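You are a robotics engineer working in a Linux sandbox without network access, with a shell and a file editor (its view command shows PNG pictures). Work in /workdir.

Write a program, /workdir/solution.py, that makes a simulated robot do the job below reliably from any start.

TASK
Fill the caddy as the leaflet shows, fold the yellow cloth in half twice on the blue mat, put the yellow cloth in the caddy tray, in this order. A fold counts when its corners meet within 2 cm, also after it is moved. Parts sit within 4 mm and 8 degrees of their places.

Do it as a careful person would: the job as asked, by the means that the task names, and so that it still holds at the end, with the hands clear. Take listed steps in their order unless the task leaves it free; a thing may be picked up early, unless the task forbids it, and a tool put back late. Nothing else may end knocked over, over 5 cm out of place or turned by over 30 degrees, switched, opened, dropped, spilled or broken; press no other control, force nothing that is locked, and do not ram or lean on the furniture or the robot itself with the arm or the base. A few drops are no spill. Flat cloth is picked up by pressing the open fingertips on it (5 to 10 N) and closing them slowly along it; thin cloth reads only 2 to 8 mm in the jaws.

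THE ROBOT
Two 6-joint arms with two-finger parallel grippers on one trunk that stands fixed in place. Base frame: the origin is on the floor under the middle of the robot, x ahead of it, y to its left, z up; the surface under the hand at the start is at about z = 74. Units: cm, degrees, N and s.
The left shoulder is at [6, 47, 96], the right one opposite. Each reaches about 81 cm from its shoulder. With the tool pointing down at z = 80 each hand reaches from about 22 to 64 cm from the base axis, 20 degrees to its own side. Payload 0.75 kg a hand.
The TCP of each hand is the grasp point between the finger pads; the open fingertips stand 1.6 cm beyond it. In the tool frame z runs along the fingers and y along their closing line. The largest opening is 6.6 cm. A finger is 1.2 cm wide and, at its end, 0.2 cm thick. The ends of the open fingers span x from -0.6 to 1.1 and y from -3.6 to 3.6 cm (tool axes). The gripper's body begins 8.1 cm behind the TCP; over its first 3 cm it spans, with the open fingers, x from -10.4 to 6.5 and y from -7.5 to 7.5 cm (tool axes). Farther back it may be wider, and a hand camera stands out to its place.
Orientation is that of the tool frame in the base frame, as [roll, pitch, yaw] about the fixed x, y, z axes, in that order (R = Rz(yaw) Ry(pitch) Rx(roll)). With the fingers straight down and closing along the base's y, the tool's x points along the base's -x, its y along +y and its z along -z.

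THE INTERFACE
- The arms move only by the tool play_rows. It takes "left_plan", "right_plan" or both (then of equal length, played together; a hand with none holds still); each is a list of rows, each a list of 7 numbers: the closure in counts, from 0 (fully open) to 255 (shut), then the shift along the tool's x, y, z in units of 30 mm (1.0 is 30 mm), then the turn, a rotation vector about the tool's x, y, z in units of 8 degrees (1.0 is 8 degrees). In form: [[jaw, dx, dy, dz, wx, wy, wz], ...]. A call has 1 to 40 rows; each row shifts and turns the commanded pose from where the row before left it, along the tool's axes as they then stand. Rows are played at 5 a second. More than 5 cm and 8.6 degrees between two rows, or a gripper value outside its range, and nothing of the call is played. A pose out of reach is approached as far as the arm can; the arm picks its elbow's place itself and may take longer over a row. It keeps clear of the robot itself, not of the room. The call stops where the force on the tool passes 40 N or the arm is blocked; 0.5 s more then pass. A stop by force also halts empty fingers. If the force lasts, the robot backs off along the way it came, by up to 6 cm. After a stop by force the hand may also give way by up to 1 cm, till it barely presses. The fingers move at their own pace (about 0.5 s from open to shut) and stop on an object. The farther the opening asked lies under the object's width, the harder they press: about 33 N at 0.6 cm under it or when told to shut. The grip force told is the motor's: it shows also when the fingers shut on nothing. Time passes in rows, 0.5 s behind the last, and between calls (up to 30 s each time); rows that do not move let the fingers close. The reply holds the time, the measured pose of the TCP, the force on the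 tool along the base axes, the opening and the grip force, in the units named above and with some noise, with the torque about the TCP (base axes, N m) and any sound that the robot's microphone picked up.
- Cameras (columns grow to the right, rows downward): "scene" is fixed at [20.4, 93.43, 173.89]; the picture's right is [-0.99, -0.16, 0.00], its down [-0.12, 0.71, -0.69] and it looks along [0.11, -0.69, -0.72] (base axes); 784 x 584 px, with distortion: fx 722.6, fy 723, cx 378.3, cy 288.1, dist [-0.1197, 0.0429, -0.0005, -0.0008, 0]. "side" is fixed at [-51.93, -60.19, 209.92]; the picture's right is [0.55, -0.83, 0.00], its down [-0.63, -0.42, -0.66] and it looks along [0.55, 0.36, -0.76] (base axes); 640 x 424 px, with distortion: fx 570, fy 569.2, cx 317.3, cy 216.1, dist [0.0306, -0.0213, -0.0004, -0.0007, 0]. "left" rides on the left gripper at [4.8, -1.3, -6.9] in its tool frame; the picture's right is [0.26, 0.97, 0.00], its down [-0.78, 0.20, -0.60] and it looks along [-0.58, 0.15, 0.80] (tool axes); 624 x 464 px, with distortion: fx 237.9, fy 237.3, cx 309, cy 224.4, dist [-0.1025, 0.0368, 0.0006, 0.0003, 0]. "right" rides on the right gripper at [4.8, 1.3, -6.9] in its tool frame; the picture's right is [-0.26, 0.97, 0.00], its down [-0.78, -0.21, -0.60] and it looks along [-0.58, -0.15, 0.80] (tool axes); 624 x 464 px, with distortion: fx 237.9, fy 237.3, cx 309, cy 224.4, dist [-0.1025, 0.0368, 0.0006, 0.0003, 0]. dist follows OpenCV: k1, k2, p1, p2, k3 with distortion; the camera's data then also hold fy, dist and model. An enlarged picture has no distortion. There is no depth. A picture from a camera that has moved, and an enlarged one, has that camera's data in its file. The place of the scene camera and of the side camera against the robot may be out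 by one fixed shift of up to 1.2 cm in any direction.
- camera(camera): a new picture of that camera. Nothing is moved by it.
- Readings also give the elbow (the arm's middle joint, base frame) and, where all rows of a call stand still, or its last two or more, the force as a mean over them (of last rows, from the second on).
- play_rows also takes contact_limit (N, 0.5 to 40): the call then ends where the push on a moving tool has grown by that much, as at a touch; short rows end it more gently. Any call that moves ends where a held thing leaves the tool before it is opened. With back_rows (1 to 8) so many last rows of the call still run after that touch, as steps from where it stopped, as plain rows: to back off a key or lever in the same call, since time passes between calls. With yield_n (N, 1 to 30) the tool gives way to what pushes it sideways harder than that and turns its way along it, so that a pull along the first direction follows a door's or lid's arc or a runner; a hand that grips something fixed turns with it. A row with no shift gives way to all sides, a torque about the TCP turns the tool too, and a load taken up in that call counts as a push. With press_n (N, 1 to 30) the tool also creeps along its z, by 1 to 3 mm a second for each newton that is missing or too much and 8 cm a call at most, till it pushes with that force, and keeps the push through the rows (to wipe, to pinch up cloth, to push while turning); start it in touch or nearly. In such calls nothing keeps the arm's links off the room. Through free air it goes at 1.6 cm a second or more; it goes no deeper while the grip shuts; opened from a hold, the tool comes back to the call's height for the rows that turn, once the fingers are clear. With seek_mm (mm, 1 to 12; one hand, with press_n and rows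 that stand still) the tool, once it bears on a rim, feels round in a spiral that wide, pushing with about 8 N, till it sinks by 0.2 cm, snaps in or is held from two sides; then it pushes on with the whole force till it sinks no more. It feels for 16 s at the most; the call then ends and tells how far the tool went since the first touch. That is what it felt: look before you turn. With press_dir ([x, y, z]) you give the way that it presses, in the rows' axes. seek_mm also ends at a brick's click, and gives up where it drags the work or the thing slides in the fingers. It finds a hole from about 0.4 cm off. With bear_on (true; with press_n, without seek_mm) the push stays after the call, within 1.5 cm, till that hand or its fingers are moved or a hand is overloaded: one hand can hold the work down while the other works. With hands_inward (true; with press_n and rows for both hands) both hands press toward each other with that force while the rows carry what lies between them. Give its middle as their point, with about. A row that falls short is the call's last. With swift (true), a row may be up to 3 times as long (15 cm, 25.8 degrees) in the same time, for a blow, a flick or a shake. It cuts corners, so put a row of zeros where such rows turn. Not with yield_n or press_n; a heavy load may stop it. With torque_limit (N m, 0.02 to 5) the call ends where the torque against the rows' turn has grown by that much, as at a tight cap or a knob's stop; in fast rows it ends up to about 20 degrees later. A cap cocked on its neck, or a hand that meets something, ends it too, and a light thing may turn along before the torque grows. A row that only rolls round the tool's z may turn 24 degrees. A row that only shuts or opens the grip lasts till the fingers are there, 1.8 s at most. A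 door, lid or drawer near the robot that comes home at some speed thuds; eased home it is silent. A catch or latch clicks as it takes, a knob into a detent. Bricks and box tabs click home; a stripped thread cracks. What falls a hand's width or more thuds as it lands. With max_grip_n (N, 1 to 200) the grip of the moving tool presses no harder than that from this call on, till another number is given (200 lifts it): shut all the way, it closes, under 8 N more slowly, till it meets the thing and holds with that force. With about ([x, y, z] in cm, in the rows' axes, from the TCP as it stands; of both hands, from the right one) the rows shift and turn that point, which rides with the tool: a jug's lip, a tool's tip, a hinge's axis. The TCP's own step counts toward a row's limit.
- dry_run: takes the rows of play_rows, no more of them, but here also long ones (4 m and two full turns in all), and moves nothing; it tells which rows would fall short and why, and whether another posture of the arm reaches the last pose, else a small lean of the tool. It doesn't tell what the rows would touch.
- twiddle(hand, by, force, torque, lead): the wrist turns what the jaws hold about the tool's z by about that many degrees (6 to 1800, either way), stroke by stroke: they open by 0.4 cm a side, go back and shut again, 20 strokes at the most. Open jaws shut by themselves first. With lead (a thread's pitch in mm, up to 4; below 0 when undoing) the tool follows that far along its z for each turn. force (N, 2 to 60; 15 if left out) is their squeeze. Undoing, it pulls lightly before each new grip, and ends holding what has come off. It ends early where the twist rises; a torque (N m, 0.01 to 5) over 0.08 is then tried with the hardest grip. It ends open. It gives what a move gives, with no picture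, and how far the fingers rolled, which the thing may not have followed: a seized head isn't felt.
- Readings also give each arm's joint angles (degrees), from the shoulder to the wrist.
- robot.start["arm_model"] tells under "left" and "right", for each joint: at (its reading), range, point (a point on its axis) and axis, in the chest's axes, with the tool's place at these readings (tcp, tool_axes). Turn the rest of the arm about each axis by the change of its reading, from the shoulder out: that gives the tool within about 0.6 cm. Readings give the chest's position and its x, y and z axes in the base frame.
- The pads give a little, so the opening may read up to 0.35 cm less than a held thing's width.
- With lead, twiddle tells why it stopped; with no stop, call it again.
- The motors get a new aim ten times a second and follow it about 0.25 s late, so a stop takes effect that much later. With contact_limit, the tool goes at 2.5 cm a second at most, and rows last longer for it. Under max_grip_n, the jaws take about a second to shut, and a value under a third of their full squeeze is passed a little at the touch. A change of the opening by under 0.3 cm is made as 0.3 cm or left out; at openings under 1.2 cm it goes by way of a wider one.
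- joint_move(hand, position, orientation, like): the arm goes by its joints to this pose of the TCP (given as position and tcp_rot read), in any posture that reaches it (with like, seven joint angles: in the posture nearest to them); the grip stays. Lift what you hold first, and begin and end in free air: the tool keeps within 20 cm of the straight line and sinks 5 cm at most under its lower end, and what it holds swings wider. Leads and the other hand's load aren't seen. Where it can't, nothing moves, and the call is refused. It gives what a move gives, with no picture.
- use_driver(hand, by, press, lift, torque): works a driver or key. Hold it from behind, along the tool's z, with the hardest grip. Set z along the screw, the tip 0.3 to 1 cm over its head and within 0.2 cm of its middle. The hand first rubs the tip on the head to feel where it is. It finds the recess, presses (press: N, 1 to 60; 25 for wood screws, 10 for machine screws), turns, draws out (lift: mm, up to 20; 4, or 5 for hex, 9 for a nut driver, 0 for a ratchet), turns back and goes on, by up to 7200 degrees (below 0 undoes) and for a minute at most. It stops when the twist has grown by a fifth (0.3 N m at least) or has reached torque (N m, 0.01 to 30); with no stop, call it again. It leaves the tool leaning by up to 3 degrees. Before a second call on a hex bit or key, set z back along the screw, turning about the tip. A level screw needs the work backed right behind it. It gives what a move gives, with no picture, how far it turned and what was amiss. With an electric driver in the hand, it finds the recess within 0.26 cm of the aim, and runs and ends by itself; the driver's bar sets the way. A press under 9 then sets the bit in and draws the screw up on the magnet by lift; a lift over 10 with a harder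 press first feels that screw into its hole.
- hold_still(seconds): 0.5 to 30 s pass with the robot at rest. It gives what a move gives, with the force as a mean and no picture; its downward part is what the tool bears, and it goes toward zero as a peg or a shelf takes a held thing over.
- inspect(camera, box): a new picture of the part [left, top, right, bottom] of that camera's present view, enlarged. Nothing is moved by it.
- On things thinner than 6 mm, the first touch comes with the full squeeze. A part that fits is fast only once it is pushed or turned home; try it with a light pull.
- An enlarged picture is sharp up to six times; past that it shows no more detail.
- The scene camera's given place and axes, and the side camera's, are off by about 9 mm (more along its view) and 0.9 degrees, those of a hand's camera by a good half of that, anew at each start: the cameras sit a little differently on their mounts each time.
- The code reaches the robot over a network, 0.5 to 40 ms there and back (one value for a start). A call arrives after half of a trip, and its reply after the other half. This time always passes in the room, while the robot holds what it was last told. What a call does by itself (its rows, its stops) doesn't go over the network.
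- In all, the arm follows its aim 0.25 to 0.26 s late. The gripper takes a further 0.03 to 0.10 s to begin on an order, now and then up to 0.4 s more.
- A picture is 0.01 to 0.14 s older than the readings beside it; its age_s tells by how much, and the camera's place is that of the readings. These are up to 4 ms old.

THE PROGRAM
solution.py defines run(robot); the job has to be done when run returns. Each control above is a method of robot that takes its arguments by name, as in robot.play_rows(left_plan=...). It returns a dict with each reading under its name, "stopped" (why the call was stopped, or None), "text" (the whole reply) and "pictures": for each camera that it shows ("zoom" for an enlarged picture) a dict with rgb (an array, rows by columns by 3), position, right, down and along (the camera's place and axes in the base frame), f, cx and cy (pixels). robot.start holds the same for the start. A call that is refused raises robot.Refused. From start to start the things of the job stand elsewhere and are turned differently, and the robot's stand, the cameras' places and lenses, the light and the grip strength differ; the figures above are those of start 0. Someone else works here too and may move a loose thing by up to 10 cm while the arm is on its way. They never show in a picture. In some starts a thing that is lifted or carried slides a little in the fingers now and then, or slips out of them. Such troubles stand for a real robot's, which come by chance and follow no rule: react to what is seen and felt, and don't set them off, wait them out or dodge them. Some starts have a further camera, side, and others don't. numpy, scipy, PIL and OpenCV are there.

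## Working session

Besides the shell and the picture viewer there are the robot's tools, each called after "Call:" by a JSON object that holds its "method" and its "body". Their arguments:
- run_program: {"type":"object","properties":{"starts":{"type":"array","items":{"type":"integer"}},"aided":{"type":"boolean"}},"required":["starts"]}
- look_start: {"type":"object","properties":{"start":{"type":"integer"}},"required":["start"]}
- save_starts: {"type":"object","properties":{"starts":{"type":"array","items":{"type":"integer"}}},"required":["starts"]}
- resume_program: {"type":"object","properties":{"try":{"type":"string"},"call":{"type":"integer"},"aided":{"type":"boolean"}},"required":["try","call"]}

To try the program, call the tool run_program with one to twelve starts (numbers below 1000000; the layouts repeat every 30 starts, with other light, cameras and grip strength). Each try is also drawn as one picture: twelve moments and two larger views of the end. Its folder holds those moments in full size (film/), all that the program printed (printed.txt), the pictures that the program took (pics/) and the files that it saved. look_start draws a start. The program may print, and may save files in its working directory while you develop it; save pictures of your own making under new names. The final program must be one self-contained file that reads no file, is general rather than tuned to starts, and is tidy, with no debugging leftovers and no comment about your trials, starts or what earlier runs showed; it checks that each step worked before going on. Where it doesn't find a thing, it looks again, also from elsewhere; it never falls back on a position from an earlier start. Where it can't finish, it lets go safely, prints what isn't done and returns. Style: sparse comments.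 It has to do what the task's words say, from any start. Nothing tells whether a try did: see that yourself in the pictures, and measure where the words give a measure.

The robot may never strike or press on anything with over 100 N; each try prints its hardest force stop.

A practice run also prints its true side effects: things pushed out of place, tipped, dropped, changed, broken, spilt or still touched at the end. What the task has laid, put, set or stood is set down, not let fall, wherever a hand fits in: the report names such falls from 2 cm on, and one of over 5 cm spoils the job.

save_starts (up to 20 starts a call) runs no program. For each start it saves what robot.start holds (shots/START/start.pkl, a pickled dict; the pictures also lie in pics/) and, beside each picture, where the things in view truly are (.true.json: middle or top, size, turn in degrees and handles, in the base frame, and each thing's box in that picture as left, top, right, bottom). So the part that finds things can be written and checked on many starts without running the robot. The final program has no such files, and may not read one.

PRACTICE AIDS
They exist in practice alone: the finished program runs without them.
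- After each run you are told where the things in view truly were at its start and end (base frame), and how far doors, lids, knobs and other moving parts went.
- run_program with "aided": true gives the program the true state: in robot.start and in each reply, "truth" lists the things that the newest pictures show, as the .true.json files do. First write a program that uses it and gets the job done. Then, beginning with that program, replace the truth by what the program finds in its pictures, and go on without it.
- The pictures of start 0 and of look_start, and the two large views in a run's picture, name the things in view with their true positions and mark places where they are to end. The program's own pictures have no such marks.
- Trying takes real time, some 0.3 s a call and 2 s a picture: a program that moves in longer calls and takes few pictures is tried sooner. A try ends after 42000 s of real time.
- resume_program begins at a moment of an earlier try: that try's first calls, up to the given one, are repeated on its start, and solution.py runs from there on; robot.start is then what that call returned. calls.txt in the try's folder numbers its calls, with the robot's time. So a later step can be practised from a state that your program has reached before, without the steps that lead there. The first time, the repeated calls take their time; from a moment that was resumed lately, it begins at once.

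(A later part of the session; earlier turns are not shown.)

```bash
cd /workdir; cat src/p7_fold.py
```

```text
# ---------------------------------------------------------------- folding

# How the right and left hand hold an edge: their distance, how they point inward and where their cameras are.
Hold = namedtuple("Hold", "span splays cameras", defaults=((20, -20), (-1, 1)))
# The middle of the front edge of the robot's own stand. Cloth is drawn over it, and taken where it sticks out.
EDGE = np.array([STAND_FRONT, 2, 0])
# The strip's way down (short of its place, height). Its edges drag before the rest lands, which keeps them together.
LANDING = np.array([(-23, 15), (-22, 13.7), (-17.5, 12.1), (-12, 10.5), (-6, 4.5), (-2.5, 2), (0, 1.5)])
# The folded cloth is pinched this far from its middle, and its corners must be seen to meet within this distance.
BEAK, MEET = 7.3, 1.9


def arc(radius, *elevations):
    return [radius * heading(180 - elevation) for elevation in elevations]


class Folding:
    """The bench is where both hands can spread the cloth: x runs away from its near right corner, y to the left."""

    def __init__(self, table):
        self.table, self.left, self.right, self.tried = table, table.left, table.right, []
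        self.retake = self.take_from_mat
        self.brinks = {arm: self.find_brink(arm) for arm in (self.right, self.left)}
        self.arrange()

    @property
    def tray(self):
        return np.r_[placed(self.table.caddy, [0, TRAY_ROW]), self.table.caddy[2]]

    def arrange(self):
        """Choose the places for both folds, and slide the caddy aside if it is in their way."""
        table, left, right, aside = self.table, self.left, self.right, heading(self.table.caddy[2])
        shift = min((0, 3, 5, 7, 9), key=lambda s: self.choose_bench(table.caddy + [*s * aside, 0])[0] + 6 * (s > 0) + s)
        if shift:
            table.shift_caddy(shift * aside)
        self.bench = self.choose_bench(table.caddy)[1]
        self.yaw = self.bench[2]
        most = int(bearing(left.outward(self.at(2, 12)))) + 40
        self.quarter = self.choose_place(table.caddy, CLOTH / 2, [(right, (13, 2), 73), (right, (3, 2), 68)],
                                         [(-10.5, 0), (-9, -9)], (most - 15, most))[1]
        self.splays = np.interp(norm(self.quarter[:2] - right.shoulder[:2]), (52, 68), (38, 60)), -60

    def choose_bench(self, caddy):
        reaches = [(self.right, (0, 2), 65), (self.right, (CREASE, -12.6), 57.5), (self.right, (31, 2.4), 79),
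                   (self.left, (25, 16), 68), (self.left, (9, 15), 56)]
        return self.choose_place(caddy, CLOTH, reaches, [(-10, 0), (-10, CLOTH)], (-15, 22))

    def choose_place(self, caddy, size, reaches, overhangs, yaws):
        """The cost and the place of the near right corner where a square of this size had best lie.

        Reaches are points that an arm must get to, each with its greatest distance from the shoulder.
        Overhangs are points that must stay in front of the robot's stand.
        """
        mat, options = self.table.mat, []
        spots = grid(mat[:2] - size / 2, 22, 1.0).reshape(-1, 1, 2)
        for yaw in range(*yaws, 3):
            def at(points):
                return spots + placed(np.array([0, 0, yaw]), points)

            rim = at(np.linspace(CORNERS, np.roll(CORNERS, 1, 0), 4, endpoint=False).reshape(-1, 2) * size / CLOTH)
            beyond = np.hstack([norm(at([point]) - arm.shoulder[:2]) - most for arm, point, most in reaches])
            cramped = np.hstack([24 - norm(rim - self.left.shoulder[:2]), STAND_FRONT - at(overhangs)[..., 0],
                                 2 - outside(caddy, CADDY_SIZE, rim), 3.3 - outside(caddy, CADDY_SIZE, rim[:, :3]),
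                                 -MAT_SIZE[1] / 2 - 3 - local(mat, rim)[..., 1]])
            cost = (40 * np.maximum(cramped, 0).sum(-1) + 350 / size ** 2 * np.maximum(outside(mat, MAT_SIZE, rim) + 2, 0).sum(-1)
                    + (10 * np.maximum(beyond, 0) + 0.1 * np.maximum(beyond + 5, 0) ** 2).sum(-1))
            options.append((cost.min(), np.r_[spots[cost.argmin(), 0], yaw]))
        return min(options, key=first)

    def at(self, x, y, z=0):
        return placed(self.bench, [x, y, MAT_TOP + z])

    def clear(self, arm, tool, room=2, hand=hand_points(2.5)):
        """The pose, raised until the hand is clear of what stands on the table."""
        options = (shifted(tool, z=z) for z in range(16))
        return next((t for t in options if self.table.room(arm, t, hand) > room), tool)

    def stand_by(self):
        arm, rest = self.right, pose((32, -28), 97, 40)
        if norm(arm.pose[:3] - rest[:3]) > 4:
            arm.move(raised(arm.pose, CLEAR - 4), raised(shifted(arm.pose, -6 * arm.outward(arm.pose)), CLEAR))
            arm.swing(rest)

    def peer(self, arm, point, distance, turn=0):
        """Look at the point from as nearly straight above as the arm can."""
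        ahead = arm.outward(point)
        point = point[:2] - 0.1 * distance * heading(bearing(ahead) + turn)
        stances = [facing(at_height(point, TABLE), distance, bearing(ahead) + turn, tilt * ahead)
                   for tilt in range(-10, 61, 5)]
        stance = next((s for s in stances if arm.reaches(s, 58)), within_reach(arm, stances[4]))
        arm.opening = arm.OPEN
        sweep({arm: [raised(arm.pose, min(stance[2], CLEAR)), self.clear(arm, stance)]}, 4)
        return look(arm)

    def find_cloth(self, near, distance=44):
        self.stand_by()
        views, patch = [], None
        for turn, elsewhere in ((0, (14, 14)), (50, (14, -10)), (-50, (14, 38)), (0, None)):
            views.append(self.peer(self.left, near, distance, turn))
            try:
                patch = Patch(views, near)
            except Trouble:
                near = elsewhere and self.at(*elsewhere)
                continue
            if patch.bare.mean() > 0.97:
                break
            near = (patch.middle + patch.rim[~patch.bare].mean(0)) / 2
        if patch is None:
            raise Trouble("the cloth was not found")
        return patch

    def pinches(self, arm, point, ridges, count=1):
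        """The best poses with both fingertips on the point, closing about square to a ridge, with their cost."""
        options = [((turn / 10) ** 2 + (tilt / 40) ** 2 + (heading(ridge) @ arm.outward(point) < -0.3), ridge + turn, tilt)
                   for ridge in ridges for turn in range(-40, 41, 8) for tilt in range(-44, 49, 4)]
        for room in (1, -0.3) if abs(outside(self.table.caddy, CADDY_SIZE, point)) > 2.2 else ():
            found = []
            for cost, yaw, tilt in sorted(options):
                tool = tilted(at_height(point, MAT_TOP), yaw, tilt)
                if (len(found) < count and arm.stretch(tool) < 60 and arm.reaches(tool, 57.5 + abs(tilt) / 18)
                        and min(self.table.room(arm, shifted(tool, z=z), hand_points(5)) for z in (0, 6)) > room):
                    found.append((cost, tool))
            if found:
                return found
        raise Trouble(f"the {arm.name} hand does not reach the cloth")

    def pinch_pair(self, aims):
        """For each arm's point and ridge, a pose that leaves room for the other hand."""
        right, left = self.right, self.left
        rights, lefts = (self.pinches(arm, *aims[arm], 60) for arm in (right, left))
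        trees = [KDTree(hand_cloud(right, tool)) for _, tool in rights]
        clouds = [np.concatenate([hand_cloud(left, shifted(tool, z=z)) for z in (0, 4, 8)]) for _, tool in lefts]
        for _, i, j in sorted((a[0] + b[0], i, j) for i, a in enumerate(rights) for j, b in enumerate(lefts)):
            if trees[i].query(clouds[j], distance_upper_bound=2.5)[0].min() > 2.5:
                return {right: rights[i][1], left: lefts[j][1]}
        raise Trouble("there is no room for both hands")

    def reaching(self, arm, point, spin, tilt):
        """The pose with the fingertips on the point and about this tilt."""
        for (turn, room), option in product(((0, 0.3), (-10, -0.1), (-15, -0.6)), sorted(range(5, 57, 2), key=lambda t: abs(t - tilt))):
            tool = tilted(at_height(point, MAT_TOP), spin + turn, option)
            if arm.reaches(tool, 60) and self.table.room(arm, tool, hand_points(4.5)) > room:
                return tool
        raise Trouble(f"the {arm.name} hand does not reach the cloth")

    def approach(self, tools):
        """Bring the hands over these poses, the left one first."""
        left, right = self.left, self.right
        if left in tools:
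            sweep({left: [raised(left.pose, TABLE + 8), shifted(tools[left], z=7)]}, 4, wait=0)
        else:
            park(left)
        if right in tools:
            right.swing(shifted(tools[right], -8 * right.outward(tools[right]), 13))
            sweep({right: [shifted(tools[right], z=7)]}, wait=0)

    def span(self):
        return norm(fingertips(self.left) - fingertips(self.right))

    def carry(self, hold, places, stops, step=4.5, ground=MAT_TOP):
        """Move the right hand through stops (x, z and maybe a pitch) over a place, with the left one abreast."""
        paths = {self.right: [], self.left: []}
        for (x, z, *pitch), place in zip(stops, np.broadcast_to(places, (len(stops), 3))):
            point = placed(place, [x, 0, ground + z])
            for (arm, path), splay, camera, least in zip(paths.items(), hold.splays, hold.cameras, (32, 0)):
                tool = flat_hold(point, place[2], max(*pitch or [90], least), splay, 0, camera)
                path.append(self.clear(arm, reachable(arm, tool), 0.5))
                point = backed(shifted(path[-1], hold.span * heading(place[2] + 90)), -TIP)[:3]
        sweep(paths, step)

    def over_stand(self, hold, stops, step=3):
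        self.carry(hold, EDGE - [0, hold.span / 2, 0], stops, step, STAND_TOP)

    def over_bench(self, hold, stops):
        self.carry(hold, np.r_[self.at(0, 2.5)[:2], self.yaw], stops, 3)

    def stretch(self, span, most):
        """Let the cloth hang from both hands and pull it taut between them. Gives their distance."""
        left, right = self.left, self.right
        self.over_stand(Hold(span), [(9, 31)], 4.5)
        while (span := self.span()) < most:
            way = unit(fingertips(left) - fingertips(right)) @ left.tool[:3, :3]
            right.note(left.play([left.row()] * 12, press_n=5, press_dir=way.tolist()))
            if self.span() < span + 1.3:
                mark('stretched', None, before=span, span=self.span())  # dev
                return self.span()
        raise Trouble("the hands do not both hold the cloth")

    def comb(self, hold, hang):
        """Draw the hanging cloth over the stand's edge, so that no corner tucks under when it is drawn this way again."""
        self.over_stand(hold, [(8, hang + 2), (5, hang - 6.5), *arc(hang - 6.5, 75, 50), *arc(hang - 5.5, 36),
                               *arc(hang + 1, 32), *arc(hang + 6, 60), (3, hang + 4)])

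    def straighten(self, hold):
        """Bend the hanging strip's edges toward the robot, so that they trail when it is drawn away."""
        self.over_stand(hold, [(9, 10.5), *arc(7.5, 90, 65, 40, 20, 40, 65, 90), (9, 10.5)], 4.5)

    def put_down(self):
        """Lay whatever the hands hold on the mat and draw them back."""
        if self.left.opening == self.right.opening == 0 and self.span() < 14 and self.right.gap > 0.1:
            release(self.left, way=(0, 6))
        holders = [arm for arm in (self.right, self.left) if arm.opening == 0]
        if self.right not in holders:
            self.stand_by()
        elif self.left not in holders:
            park(self.left)
        span = min(self.span() - 1, 24) if len(holders) == 2 else 12
        if holders:
            high = max(*(fingertips(arm)[2] for arm in holders), STAND_TOP + 12) - MAT_TOP
            stops = (18, high), (28, max(high - 8, 16)), (24, 20), (12, 11), (1, 3)
            follow({arm: [reachable(arm, shifted(arm.pose, z=z)) for z in (3, 6, 9)] for arm in holders})
            try:
                sweep({arm: [self.clear(arm, dangling(arm, self.at(x, 3 + span * (arm is self.left), z),
                                                      self.yaw - 60 * arm.side)) for x, z in stops]
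                       for arm in holders}, 4.5)
            finally:
                release(*holders)
            self.stand_by()

    def take_from_mat(self):
        """The left hand pinches the cloth where it sticks out farthest."""
        patch = self.find_cloth(self.at(13, 14)[:2])
        left, rim = self.left, patch.rim[::3]
        cost = (sum(norm(rim - spot) < 4 for spot in self.tried[-2:]) + ~patch.bare[::3] - norm(rim - patch.middle) / 50
                + 3 * (outside(self.table.caddy, CADDY_SIZE, rim) < 6) + 3 * (norm(rim - left.shoulder[:2]) > 66)
                + 3 * (rim[:, 0] < STAND_FRONT + 10) + 2 * (outside(self.table.mat, MAT_SIZE, rim) > 3))
        spot = rim[cost.argmin()]
        self.tried.append(spot)
        inward = patch.inward(spot)
        tool = self.pinches(left, spot + 3.5 * inward, bearing(inward) + np.arange(0, 360, 90))[0][1]
        sweep({left: [shifted(tool, z=12)]}, 4, wait=0)
        pinch({left: tool}, (3.5, 4.5, 6))

    def take_from_stand(self):
        self.stand_by()
        self.take_corner(self.left, -20, 1)
        self.left.move(shifted(self.left.pose, (6, 0), 15))

    def take_from_tray(self):
        right, tray = self.right, self.tray
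        park(self.left)
        patch = Patch([self.peer(right, tray, 30)], tray, FLOOR + 0.7, ["dark"])
        inside = np.minimum(KDTree(patch.rim).query(patch.points)[0], -outside(tray, TRAY_SIZE, patch.points) - 2)
        if inside.max() < 1.5:
            raise Trouble("the cloth is not in the tray")
        spot = patch.points[np.argmax(np.minimum(inside, 3) - norm(patch.points - placed(tray, [-12, -10])) / 100)]
        tool = shifted(self.pinches(right, spot, [bearing(right.outward(spot))])[0][1], z=0.7)
        sweep({right: [shifted(tool, z=10)]}, 4, wait=0)
        pinch({right: tool}, (3.4, 4.5, 6))

    def pick_up(self):
        """One hand takes the cloth from where it was left, or else from where it is found. Gives that hand and the other."""
        for take in dict.fromkeys((self.retake, self.take_from_mat, self.take_from_stand, self.take_from_tray)):
            with suppress(Trouble):
                take()
                self.retake = self.take_from_mat
                return sorted((self.left, self.right), key=lambda arm: arm.opening)
            self.put_down()
        raise Trouble("the cloth could not be picked up")

    def find_tip(self, holder, taker, near, way, back, heights, depth=2):
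        views = []
        for turn, z in zip((18, -18, 0), heights):
            around = way - turn * taker.side
            aim = around + 8 * taker.side
            tool = pose(near[:2] - back * heading(around), z + 0.17 * back, aim, 80 * heading(aim))
            taker.swing(self.clear(taker, tool))
            views.append(look(taker))
< truncated lines 271-414 >
...   sweep({arm: [stop(5, under, 1), stop(gap, under, 1)]}, 2, wait=0)
                sweep({arm: [stop(gap + 0.4, -2, 1), stop(1.6, -0.3, 1), stop(1.6, 0.6, 0.8), stop(1.6, 0.8, 0), stop(tip, 1, 0)]}, 0.8)
                arm.settle(stop(tip - 0.2, 1, 0), 0.25, 2, height=0.4)
                arm.move(stop(tip, 0.55, 0))
                clamp(arm)
                mark('shut', None, gap=10 * arm.gap, hand=arm.name)  # dev
                return check_hold(arm)
            arm.jaws(arm.OPEN)
            arm.move(shifted(arm.pose, (6, 0)), shifted(arm.pose, (6, 0), 12))
        raise Trouble(f"the {arm.name} hand does not get hold of a corner")

    def take_corners(self, hold):
        """One hand after the other changes over to the overhang's corners, and they lift the cloth off the stand."""
        for arm, splay, camera in zip((self.right, self.left), hold.splays, hold.cameras):
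            check_hold(self.left, self.right)
            release(arm)
            self.take_corner(arm, splay, camera)
        hold = hold._replace(span=self.span())
        self.carry(hold, [STAND_FRONT, fingertips(self.right)[1], 0],
                   [(1, 3.5, 170), (1, 10, 145), (8, 12, 135), (14, 17, 125), (14, 25, 100)], 3, STAND_TOP)
        mark('up', self.left)  # dev
        return hold

    def drag(self, hold, right, left):
        """Draw the hanging cloth onto the stand until the hands are so far behind its edge."""
        yaw = np.degrees(np.arctan((left - right) / hold.span))
        stops = np.array([(5, 31), (5, 17), *arc(17, 75, 50, 25), *arc(right, 4)])
        self.carry(hold, [EDGE + [x, -hold.span / 2, -yaw * x / right] for x, _ in stops], stops * [0, 1], 3.5, STAND_TOP)
        check_hold(self.left, self.right)

    def measure_hang(self, hold):
        """How long the cloth is below the right and the left hand, by how far it trails on the stand."""
        self.drag(hold, 28, 28)
        behind = {arm: fingertips(arm) for arm in (self.right, self.left)}
        self.over_stand(hold, [(-22, 7), (-15, 14)])
        hangs = []
        for arm, tips in behind.items():
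            spots = yellow_spots(look(arm), at_height(grid(tips[:2] + [23, 3 * arm.side], 8, 0.2), STAND_TOP + 0.2))
            hangs.append(np.max(spots[:, 0] - tips[0], initial=17))
        mark('tail', None, hangs=hangs, span=hold.span, behind=[t[0] for t in behind.values()])  # dev
        self.over_stand(hold, [(-13, 32)], 4.5)
        return np.array(hangs)

    def square_up(self, rounds):
        """Change the held edge for the opposite one, by way of the stand, until the hands hold two true corners."""
        left, right, hold = self.left, self.right, Hold(min(self.span() - 3, 22))
        sweep({arm: [dangling(arm, at_height(fingertips(arm), 93), arm.pose[5])] for arm in (left, right)}, 4, wait=0)
        for count in range(6):
            span = self.stretch(hold.span - 1, CLOTH + 5)
            hold = Hold(min(0.95 * span, 26.5))
            hangs = self.measure_hang(hold)
            if hangs.min() < 19 and hangs.max() < 24:
                raise Trouble("the cloth does not hang open")
            hangs = np.where(hangs > 19, hangs, hangs.max())
            if count >= rounds and 24 < span < CLOTH and np.abs(hangs - 26.2).max() < 2:
                return hold
            self.drag(hold, *hangs - 3.2 - list(self.brinks.values()))
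            mark('landed', None)  # dev
            hold = self.take_corners(hold)
        raise Trouble("the cloth does not hang straight")

    def smooth(self, corner, tip, diagonal):
        """One fingertip holds the cloth while the other strokes it out, from its tip to the corner's place."""
        way, options = unit(unit(corner - tip) + diagonal), []
        spot = corner - max(2.2 * norm(corner - tip) + 1.4, 7.4) * way
        for arm in (self.left, self.right):
            with suppress(Trouble):
                cost, tool = self.pinches(arm, spot + 3.3 * way, bearing(way) + np.array([90, -90]))[0]
                options.append((cost + 3 * (arm is self.right), arm, tool))
        if options:
            _, arm, tool = min(options, key=first)
            side = np.sign(pose_frame(tool)[:2, 1] @ way)
            way = side * unit(pose_frame(tool)[:2, 1])
            tools = {arm: shifted(tool, -2.6 * way)}
            self.approach(tools)
            touch(tools, 1.3, 4)
            press({arm: rocking(arm, slope(arm) - 3 * side) + stroke(arm, 2.6 * way, arm.OPEN, 6)
                   + rocking(arm, 4.5 * side)}, 4)
            arm.move(shifted(arm.pose, z=4))

    def smooth_corners(self):
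        """Stroke out the corners for as long as that helps. Gives the cloth and how far it is from flat."""
        before, near = np.full(4, 5.5), self.at(13, 14)[:2]
        while True:
            patch = self.find_cloth(near)
            place = patch.square(patch.outline(self.yaw))
            corners = placed(place, CORNERS)
            tips = patch.nearest(corners)
            lacks = norm(corners - tips)
            off = np.abs(outside(np.r_[corners.mean(0), place[2]], CLOTH, patch.rim))
            mark('seen', None, lacks=lacks, off=np.percentile(off, (50, 98)), place=place, area=patch.area / 8.7)  # dev
            worst = np.argmax(lacks * (lacks < before - 0.3))
            if not 0.9 < lacks[worst] < before[worst] - 0.3 or np.median(off) > 0.5:
                return patch, max(*lacks, np.percentile(off, 98))
            before[worst], near = lacks[worst], placed(place, [13, 14])
            self.smooth(corners[worst], tips[worst], unit(corners[worst] - corners.mean(0)))

    def lay_flat(self):
        self.unfold()
        for count in range(4):
            hold = self.square_up(1 if count else 2)
            self.over_bench(hold, [(31, 31), (31, 27.5), (28, 26), (23, 24), (13, 15, 75), (5, 5, 60), (2, 1.3, 60)])
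            self.left.opening = self.right.opening = 1.5
            self.over_bench(hold, [(2, 1.3, 60), (2, 1.3, 60), (-2, 0.9, 100), (-2, 11, 100)])
            patch, off = self.smooth_corners()
            mark('smoothed', None, near=off, area=patch.area / 8.7)  # dev
            if off < 1.3 + 0.1 * count:
                return patch
            self.take_hem(patch.outline(self.yaw))
        raise Trouble("the cloth does not lie flat")

    def first_fold(self, patch):
        """Lift the cloth by both ends of its middle line, so that its halves hang together, and lay them on the mat."""
        arms = right, left = self.right, self.left
        place = patch.square(patch.outline(self.yaw))
        tools = {right: self.reaching(right, placed(place, [14.6, 2.7]), place[2] + 90, 45),
                 left: self.reaching(left, placed(place, [14.6, CLOTH - 3]), place[2] - 90, 9)}
        self.approach(tools)
        pinch(tools, [4.5])
        sweep({arm: [shifted(arm.pose, z=MAT_TOP + 15 - fingertips(arm)[2])] for arm in arms}, 2)
        hold = Hold(CLOTH - 5.9, [-arm.side * norm(arm.pose[3:5]) for arm in arms])
        mark('hung1', None, span=self.span(), leans=hold.splays)  # dev
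        self.straighten(hold)
        self.over_bench(hold, LANDING + [15, 0])
        check_hold(left, right)
        mark('lay1', None)  # dev
        return hold

    def change_grip(self, hold):
        """Rest the strip on the stand with its right end sticking out, and take it by that end."""
        left, right, out = self.left, self.right, self.brinks[self.right] - 0.3
        sweep({arm: [reachable(arm, shifted(arm.pose, z=z)) for z in (6, 16)] for arm in (right, left)}, 2)
        turns = np.array([(9, -12, 0, 15), (7, -13, 30, 16), (3, -14, 60, 16)] + [(out, 8 + y, 90, z) for y, z in LANDING])
        self.carry(hold, turns[:, :3] + [STAND_FRONT, 0, 0], turns[:, 2:] * [0, 1], 3, STAND_TOP)
        mark('strip', None)  # dev
        return self.take_corners(Hold(0, self.splays, (-1, -1)))

    def second_fold(self, hold):
        """Lay half of the hanging strip on the mat and bring the held corners down on the free ones."""
        def along(place, stops, step):
            self.carry(hold._replace(span=hold.span + 0.6), np.r_[placed(place, [0, 2.1]), place[2]], stops, step)
            check_hold(left, right)

        left, right, place, hang = self.left, self.right, self.quarter, CLOTH - 1.6
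        back = -min(9, place[0] - STAND_FRONT - 5)
        along(place, [(back, hang + 3)], 4)
        mark('hung2', None)  # dev
        along(place, [(back, hang), (back + 3.5, hang - 1.2, 92), (back + 9, hang - 2.5, 95), (9, hang - 4.5, 98),
                      (13, hang - 8.4, 105), (15.5, 14, 100), (13.5, 12.3, 75), (11, 10.3, 58), (9, 8.5, 45)], 2)
        patch = Patch([look(right), look(left)], place, MAT_TOP + 0.5)
        corners = [patch.corner(heading(place[2] - way), place[:2], 8) for way in (135, 155, 170)]
        turns = wrap(bearing(np.array([corner.inward for corner in corners])) - 45 - place[2])
        corner, turn = min(zip(corners, turns), key=lambda option: option[0].blunt + abs(option[1]) / 10)
        mark('laid', None, corner=corner.point, off=local(place, corner.point), blunt=corner.blunt, turn=turn)  # dev
        if corner.blunt > 5.5 or abs(turn) > 30:
            raise Trouble("the strip's free end does not lie flat")
        target = np.r_[corner.point, place[2] + 0.7 * np.clip(turn, -20, 20)]
        along(target, [(5, 5.7, 30), (2.7, 3.3, 10), (2.7, 1.6, 0)], 1.5)
        mark('down', left)  # dev
        unclamp(left, right)
        square = self.find_square(np.r_[placed(target, [7, 7]), target[2]])
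        self.check_corners(square, MAT_TOP)
        return square

    def check_corners(self, square, ground):
        """Look closely, from three sides, whether the cloth's four corners meet."""
        corner, spreads = placed(square, [-CLOTH / 4, -CLOTH / 4, ground + 0.5]), []
        stances = [facing(corner, 14, way, 36 * heading(way)) for way in square[2] + np.array([10, 45, 80])]
        arm = max(self.right, self.left, key=lambda arm: sum(map(arm.reaches, stances)))
        arm.opening = arm.OPEN
        stances = [self.clear(arm, reachable(arm, stance)) for stance in stances]
        self.approach({arm: stances[0]})
        for stance in stances:
            sweep({arm: [stance]}, wait=2)
            spreads.append(corner_spread(magnify(look(arm), corner, 5), corner, square[2]))
            mark('close', None, hand=arm.name, corner=corner, yaw=square[2], spread=spreads[-1])  # dev
        arm.move(raised(arm.pose, TABLE + 15))
        if max(spreads) > MEET or np.count_nonzero(spreads) < 2:
            raise Trouble("its corners do not meet")

    def find_square(self, near):
        self.stand_by()
        outline = Patch([self.peer(self.left, near, 26)], near, MAT_TOP + 0.5).outline(near[2])
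        mark('square', None, sides=outline.sides, lack=norm(outline.tips - outline.corners), yaw=outline.yaw)  # dev
        if not CREASE - 2 < outline.sides.min() <= outline.sides.max() < CREASE + 1.2:
            raise Trouble("the second fold is not even")
        return np.r_[outline.corners.mean(0), outline.yaw]

    def slide(self, arm, square, goal):
        """The open fingertips push the folded cloth to another place."""
        way, turn = goal[:2] - square[:2], wrap(goal[2] - square[2])
        far = max(square[:2], goal[:2], key=lambda point: norm(point - arm.shoulder[:2]))
        tools = {arm: shifted(self.pinches(arm, far, [bearing(arm.outward(far)) - turn / 2])[0][1], square[:2] - far, 0.5)}
        self.approach(tools)
        touch(tools, arm.OPEN, 3)
        press({arm: gliding(arm, way, turn)}, 3)
        arm.move(shifted(arm.pose, z=5))

    def launch(self, tray):
        """The folded cloth's place in front of the tray, with its closed corner toward the right hand."""
        for offset in (-19, -8.5), (-19, -7), (-19, -5), (-17, -10), (-15, -11), (-13, -13):
            spot = placed(tray, offset)
            with suppress(Trouble):
                way = self.pinches(self.right, spot + self.right.outward(spot), [bearing(spot - tray[:2])])[0][1][5]
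                place = np.r_[spot + BEAK * heading(way), way + 135]
                if place[0] > STAND_FRONT + 12:
                    return place
        raise Trouble("the right hand does not reach past the caddy")

    def store(self, square):
        """Pinch the folded cloth at its closed corner and draw it low over the wall, so that it trails into the tray."""
        right, tray = self.right, self.tray
        goal = self.launch(tray)
        self.slide(min(self.left, right, key=lambda arm: norm(goal[:2] - arm.shoulder[:2])), square, goal)
        square = self.find_square(goal)
        spot = square[:2] + BEAK * heading(square[2] + 45)
        tool = self.pinches(right, spot, [square[2] - 135])[0][1]
        self.approach({right: tool})
        pinch({right: tool}, (6, right.OPEN))
        way, stops = placed(tray, [0, -0.5]) + (BEAK + 0.6) * unit(tray[:2] - spot) - spot, []
        turn = wrap(bearing(way) - square[2] - 40)
        for share, z in (0, 5), (0.12, 6), (0.3, 6), (0.5, 5), (0.7, 2.8), (0.85, 2.1), (1, 1.2):
            point, spin = at_height(spot + share * way, TABLE + z), tool[5] + turn * (1 - np.exp(-3 * share))
            stops.append(self.clear(right, dangling(right, point, spin, (1 - share) * tool[3:5]), 0.8))
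        self.retake = self.take_from_tray
        sweep({right: stops}, 1.5)
        mark('drawn', right, gap=10 * right.gap)  # dev
        release(right)
        return bearing(way) - 45

    def check_tray(self, yaw):
        tray = self.tray
        patch = Patch([self.peer(self.right, tray, 30)], tray, FLOOR + 0.7, ["dark"])
        over, outline = outside(tray, TRAY_SIZE, patch.rim).max(), patch.outline(yaw)
        mark('stored', None, over=over, area=patch.area, sides=outline.sides, lack=norm(outline.tips - outline.corners), yaw=outline.yaw - tray[2], mid=local(tray, patch.middle))  # dev
        if over > 0.7 or not 0.2 < patch.area / CLOTH ** 2 < 0.28:
            raise Trouble("the cloth does not lie folded in the tray")
        self.stand_by()
        self.check_corners(np.r_[outline.corners.mean(0), outline.yaw], FLOOR)

    def fold_and_store(self):
        strip = self.first_fold(self.lay_flat())
        yaw = self.store(self.second_fold(self.change_grip(strip)))
        self.check_tray(yaw)
        if self.table.return_caddy():
            self.check_tray(yaw)

    def finish(self, mishaps):
        """Start over until the cloth lies well folded in the tray."""
        for _ in range(14):
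            begin(self)  # dev
            try:
                return self.fold_and_store()
            except mishaps as trouble:
                failed(trouble)  # dev
                print(f"Starting over with the cloth: {trouble}.")
            for step in (self.left.untangle, self.right.untangle, self.put_down, self.arrange):
                with suppress(*mishaps):
                    step()
        raise Trouble("the cloth could not be folded well enough")
```

```bash
cd /workdir; cp -r src /tmp/src_ctx27; cp solution.py /tmp/final_146.py; sed -n 300,312p runs/146_start215/calls.txt | cut -c1-250; cat runs/146_start215/pics/003_left.json; sed -n 268,418p src/p7_fold.py
```

```text
300 437.1 s play_rows
301 441.2 s play_rows
302 446.4 s play_rows
303 446.4 s camera
304 449.0 s play_rows
305 449.0 s camera
306 450.5 s play_rows
307 450.6 s camera
308 452.1 s play_rows
309 453.4 s play_rows
310 453.4 s camera
311 455.4 s play_rows
312 455.4 s camera
{"position": [31.31, 20.88, 119.15], "right": [-0.253, 0.9675, 0.0003], "down": [0.7804, 0.204, 0.5912], "along": [0.5719, 0.1497, -0.8066], "f": 237.9, "cx": 309.0, "cy": 224.4, "fy": 237.3, "dist": [-0.1025, 0.0368, 0.0006, 0.0003, 0], "model": "radial", "age_s": 0.051}            tool = pose(near[:2] - back * heading(around), z + 0.17 * back, aim, 80 * heading(aim))
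            taker.swing(self.clear(taker, tool))
            views.append(look(taker))
        return lowest_corner(views, fingertips(holder), depth)

    def take_tip(self, holder, taker, depth, twist):
        """One hand lets the cloth hang and the other takes its lowest corner. Gives the length between them."""
        def aloft(arm, y):
            point = np.array([38.0, y * arm.side, 126.0])
            return dangling(arm, point, bearing(arm.outward(point)))

        if taker.opening == 0:
            sweep({holder: [aloft(holder, 7)], taker: [aloft(taker, 7)]}, 4, wait=0)
            check_hold(holder)
            taker.jaws(taker.OPEN)
            sweep({taker: [aloft(taker, 24)]}, 4, wait=0)
        else:
            sweep({holder: [dangling(holder, fingertips(holder) + [0, 0, 28], holder.pose[5]), aloft(holder, 7)]},
                  4, wait=0)
        top = backed(aloft(holder, 7), -TIP)[:3]
        way = bearing(taker.outward(top)) - 42 * taker.side
        taker.opening = taker.OPEN
        tip = self.find_tip(holder, taker, top, way, 21, (95, 92, 89))
        mark('length', None, length=norm(tip - top))  # dev
        turn = wrap(way + 180 - bearing(tip - top))
        turn = np.clip(wrap(turn - np.clip(turn, -40, 40) + twist), -140, 140)
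        goal = top + [0, 0, 95 - tip[2]]
        if goal[2] < 110:
            raise Trouble("the cloth hangs in a bundle")
        sweep({holder: [dangling(holder, goal, holder.pose[5] + turn)]}, wait=2)
        grasp = self.find_tip(holder, taker, goal + rot([0, 0, turn]) @ (tip - top), way, 13, (94.5, 93, 91), depth)
        mark('tip', None, tip=grasp)  # dev
        if not 88 < grasp[2] < goal[2] - 13 or not taker.reaches(level(grasp, way), 60):
            raise Trouble("the hanging corner is out of reach")
        sweep({taker: [level(grasp, way, 7), level(grasp, way, -0.5)]}, 2)
        taker.settle(level(grasp, way, -0.5), 0.4, 2, height=0.3)
        taker.jaws(0, rows=4)
        mark('caught', taker, gap=10 * taker.gap)  # dev
        return norm(fingertips(holder) - grasp)

    def unfold(self):
        """Pass the cloth from hand to hand until they hold opposite corners, and go on to neighbouring ones."""
        (holder, taker), cornered, misses = self.pick_up(), False, 0
        for count in range(8):
            length = self.take_tip(holder, taker, 2 + 0.3 * (count % 4), (0, 60, -60)[misses % 3])
            misses = misses + 1 if taker.gap < 0.05 else 0
            if misses:
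                continue
            if cornered and length > 28:
                self.lay_triangle(Hold(min(length + 2, 36)))
                with suppress(Trouble):
                    return self.open_triangle()
                mark('closed', None)  # dev
                release(self.left)
                park(self.left)
                holder, taker = self.left, self.right
            holder, taker, cornered = taker, holder, True
        raise Trouble("the cloth does not hang open")

    def lay_triangle(self, hold):
        """Lay the two free corners down one on the other."""
        self.over_stand(Hold(24), [(15, 26)], 4.5)
        self.comb(hold, 20.5)
        self.over_bench(hold, [(27, 26), (26, 21), (19, 17), (4, 5), (1, 3)])
        release(self.left)

    def open_triangle(self):
        """The left hand takes only the upper of the two corners and turns it up like a page."""
        left, anchor, ahead = self.left, fingertips(self.right), heading(self.yaw)
        rim = Patch([self.peer(left, self.at(15, 19), 36)], self.at(14, 14)).rim
        apex = rim[rim @ ahead > (rim @ ahead).max() - 4]
        spot = apex.mean(0) - 2 * ahead
        mark('trail', left, spot=spot, wide=np.ptp(apex @ left_of(ahead)), far=norm(spot - anchor[:2]))  # dev
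        if np.ptp(apex @ left_of(ahead)) > 16 or norm(spot - anchor[:2]) < 16:
            raise Trouble("no corner trails behind")
        tool = self.pinches(left, spot, [self.yaw - 135])[0][1]
        sweep({left: [shifted(tool, z=12)]}, 4, wait=0)
        for back, opening in (0, 2.8), (1, 2.9), (-0.5, 3.1), (1.6, 3.3):
            with suppress(Trouble):
                for _ in range(2):
                    if left.gap > 0.6:
                        pinch({left: shifted(tool, -back * ahead)}, [opening])
        if left.gap > 0.29:
            raise Trouble("the upper corner does not come up alone")
        edge = fingertips(left) - anchor
        sweep({left: [dangling(left, anchor + rot(at_height(-angle * left_of(ahead), 0)) @ edge, tool[5])
                      for angle in (30, 60, 90)]})
        mark('paged', left)  # dev

    def take_hem(self, outline):
        """Pinch up both ends of the near edge."""
        spots = {}
        for arm, corner, tip in zip((self.right, self.left), outline.corners[[0, 3]], outline.tips[[0, 3]]):
            corner = tip + min(norm(corner - tip), 1.5) * unit(corner - tip)
            spots[arm] = placed(np.r_[corner, outline.yaw], [3.1, -2.5 * arm.side])
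        tools = self.pinch_pair({arm: (spot, [outline.yaw - 90 * arm.side]) for arm, spot in spots.items()})
        self.approach(tools)
        pinch(tools, (4, 5))

    def survey_stand(self, arm):
        arm.opening = arm.OPEN
        arm.swing(flat_hold(placed(EDGE, [5, 15 * arm.side, STAND_TOP + 20]), 0, 90, 0, 0, arm.side))
        return look(arm)

    def find_brink(self, arm):
        """How much farther out than expected this arm sees the stand's front, dark against the floor."""
        park(self.left)
        spots = at_height(grid(EDGE[:2] + [0.45, 0], 9, 0.05)[::5, 156:-156], STAND_TOP - 6)
        view = self.survey_stand(arm)
        light = np.clip(sample(view.rgb.max(-1), view.project(spots)), 90, 140).mean(0)
        steps = ndimage.gaussian_filter1d(light, 2, order=1)
        mark('brink', None, x=spots[0, steps.argmax(), 0] - spots[..., 0].mean(), step=steps.max())  # dev
        return spots[0, steps.argmax(), 0] - spots[..., 0].mean() if steps.max() > 1 else 0

    def find_overhang(self, arm):
        """The part of the cloth that sticks out over the stand's edge."""
        spots = yellow_spots(self.survey_stand(arm), at_height(grid(EDGE[:2] + [28.7, 0], 30, 0.15)[:, :60], STAND_TOP))
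        if (spots[:, 0] > STAND_FRONT).sum() < 60:
            raise Trouble("the cloth does not stick out over the stand")
        return spots

    def take_corner(self, arm, splay, camera):
        """Get the lower finger under the overhang's corner on this arm's side and clamp it."""
        def aim(x, z, low, slant):
            point = [STAND_FRONT + self.brinks[arm] + x, y - inset * arm.side, STAND_TOP + z]
            tool = flat_hold(point, 0, 180 + 18 * low, splay - low * (slant * arm.side + splay), arm.OPEN, camera)
            return tool, off_stand(arm, tool, point)

        def stop(x, z, low):
            return self.clear(arm, sum(aim(x, z, low, slant)), 0.4, HAND_BODY)

        for inset, gap in (2.4, 0.6), (1.7, 0.3), (3.2, 0.4):
            spots = self.find_overhang(arm)
            y = np.percentile(spots[:, 1], 50 + 49.7 * arm.side)
            out = min(spots[np.abs(spots[:, 1] - y) < 4, 0].max() - STAND_FRONT, 3.5)
            slants = [s for s in (range(-20, 31, 5) if camera == arm.side else [30]) if arm.reaches(aim(5, -4, 1, s)[0], 60)]
            if not slants:
                raise Trouble(f"the {arm.name} hand does not reach the overhang")
            slant = min(slants, key=lambda s: aim(gap, -3, 1, s)[1][0] + abs(s - 15) / 120)
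            arm.swing(stop(7, 8, 0.5), wait=0)
            with suppress(Trouble):
                sweep({arm: [stop(7, -2, 1)]})
                front = np.insert(grid((y - 3 * arm.side, STAND_TOP - 4), 4.5, 0.15), 0, STAND_FRONT + out, -1)
                droop = STAND_TOP - yellow_spots(look(arm), front)[:, 2].min(initial=STAND_TOP)
                under, tip = -np.clip(droop + 1.2, 4, 6.3), max(np.hypot(out - self.brinks[arm], droop) - 3, 0.5)
                mark('end', None, y=y, out=out, droop=droop, slant=slant, shift=aim(gap, -3, 1, slant)[1][0])  # dev
                sweep({arm: [stop(5, under, 1), stop(gap, under, 1)]}, 2, wait=0)
                sweep({arm: [stop(gap + 0.4, -2, 1), stop(1.6, -0.3, 1), stop(1.6, 0.6, 0.8), stop(1.6, 0.8, 0), stop(tip, 1, 0)]}, 0.8)
                arm.settle(stop(tip - 0.2, 1, 0), 0.25, 2, height=0.4)
                arm.move(stop(tip, 0.55, 0))
                clamp(arm)
```

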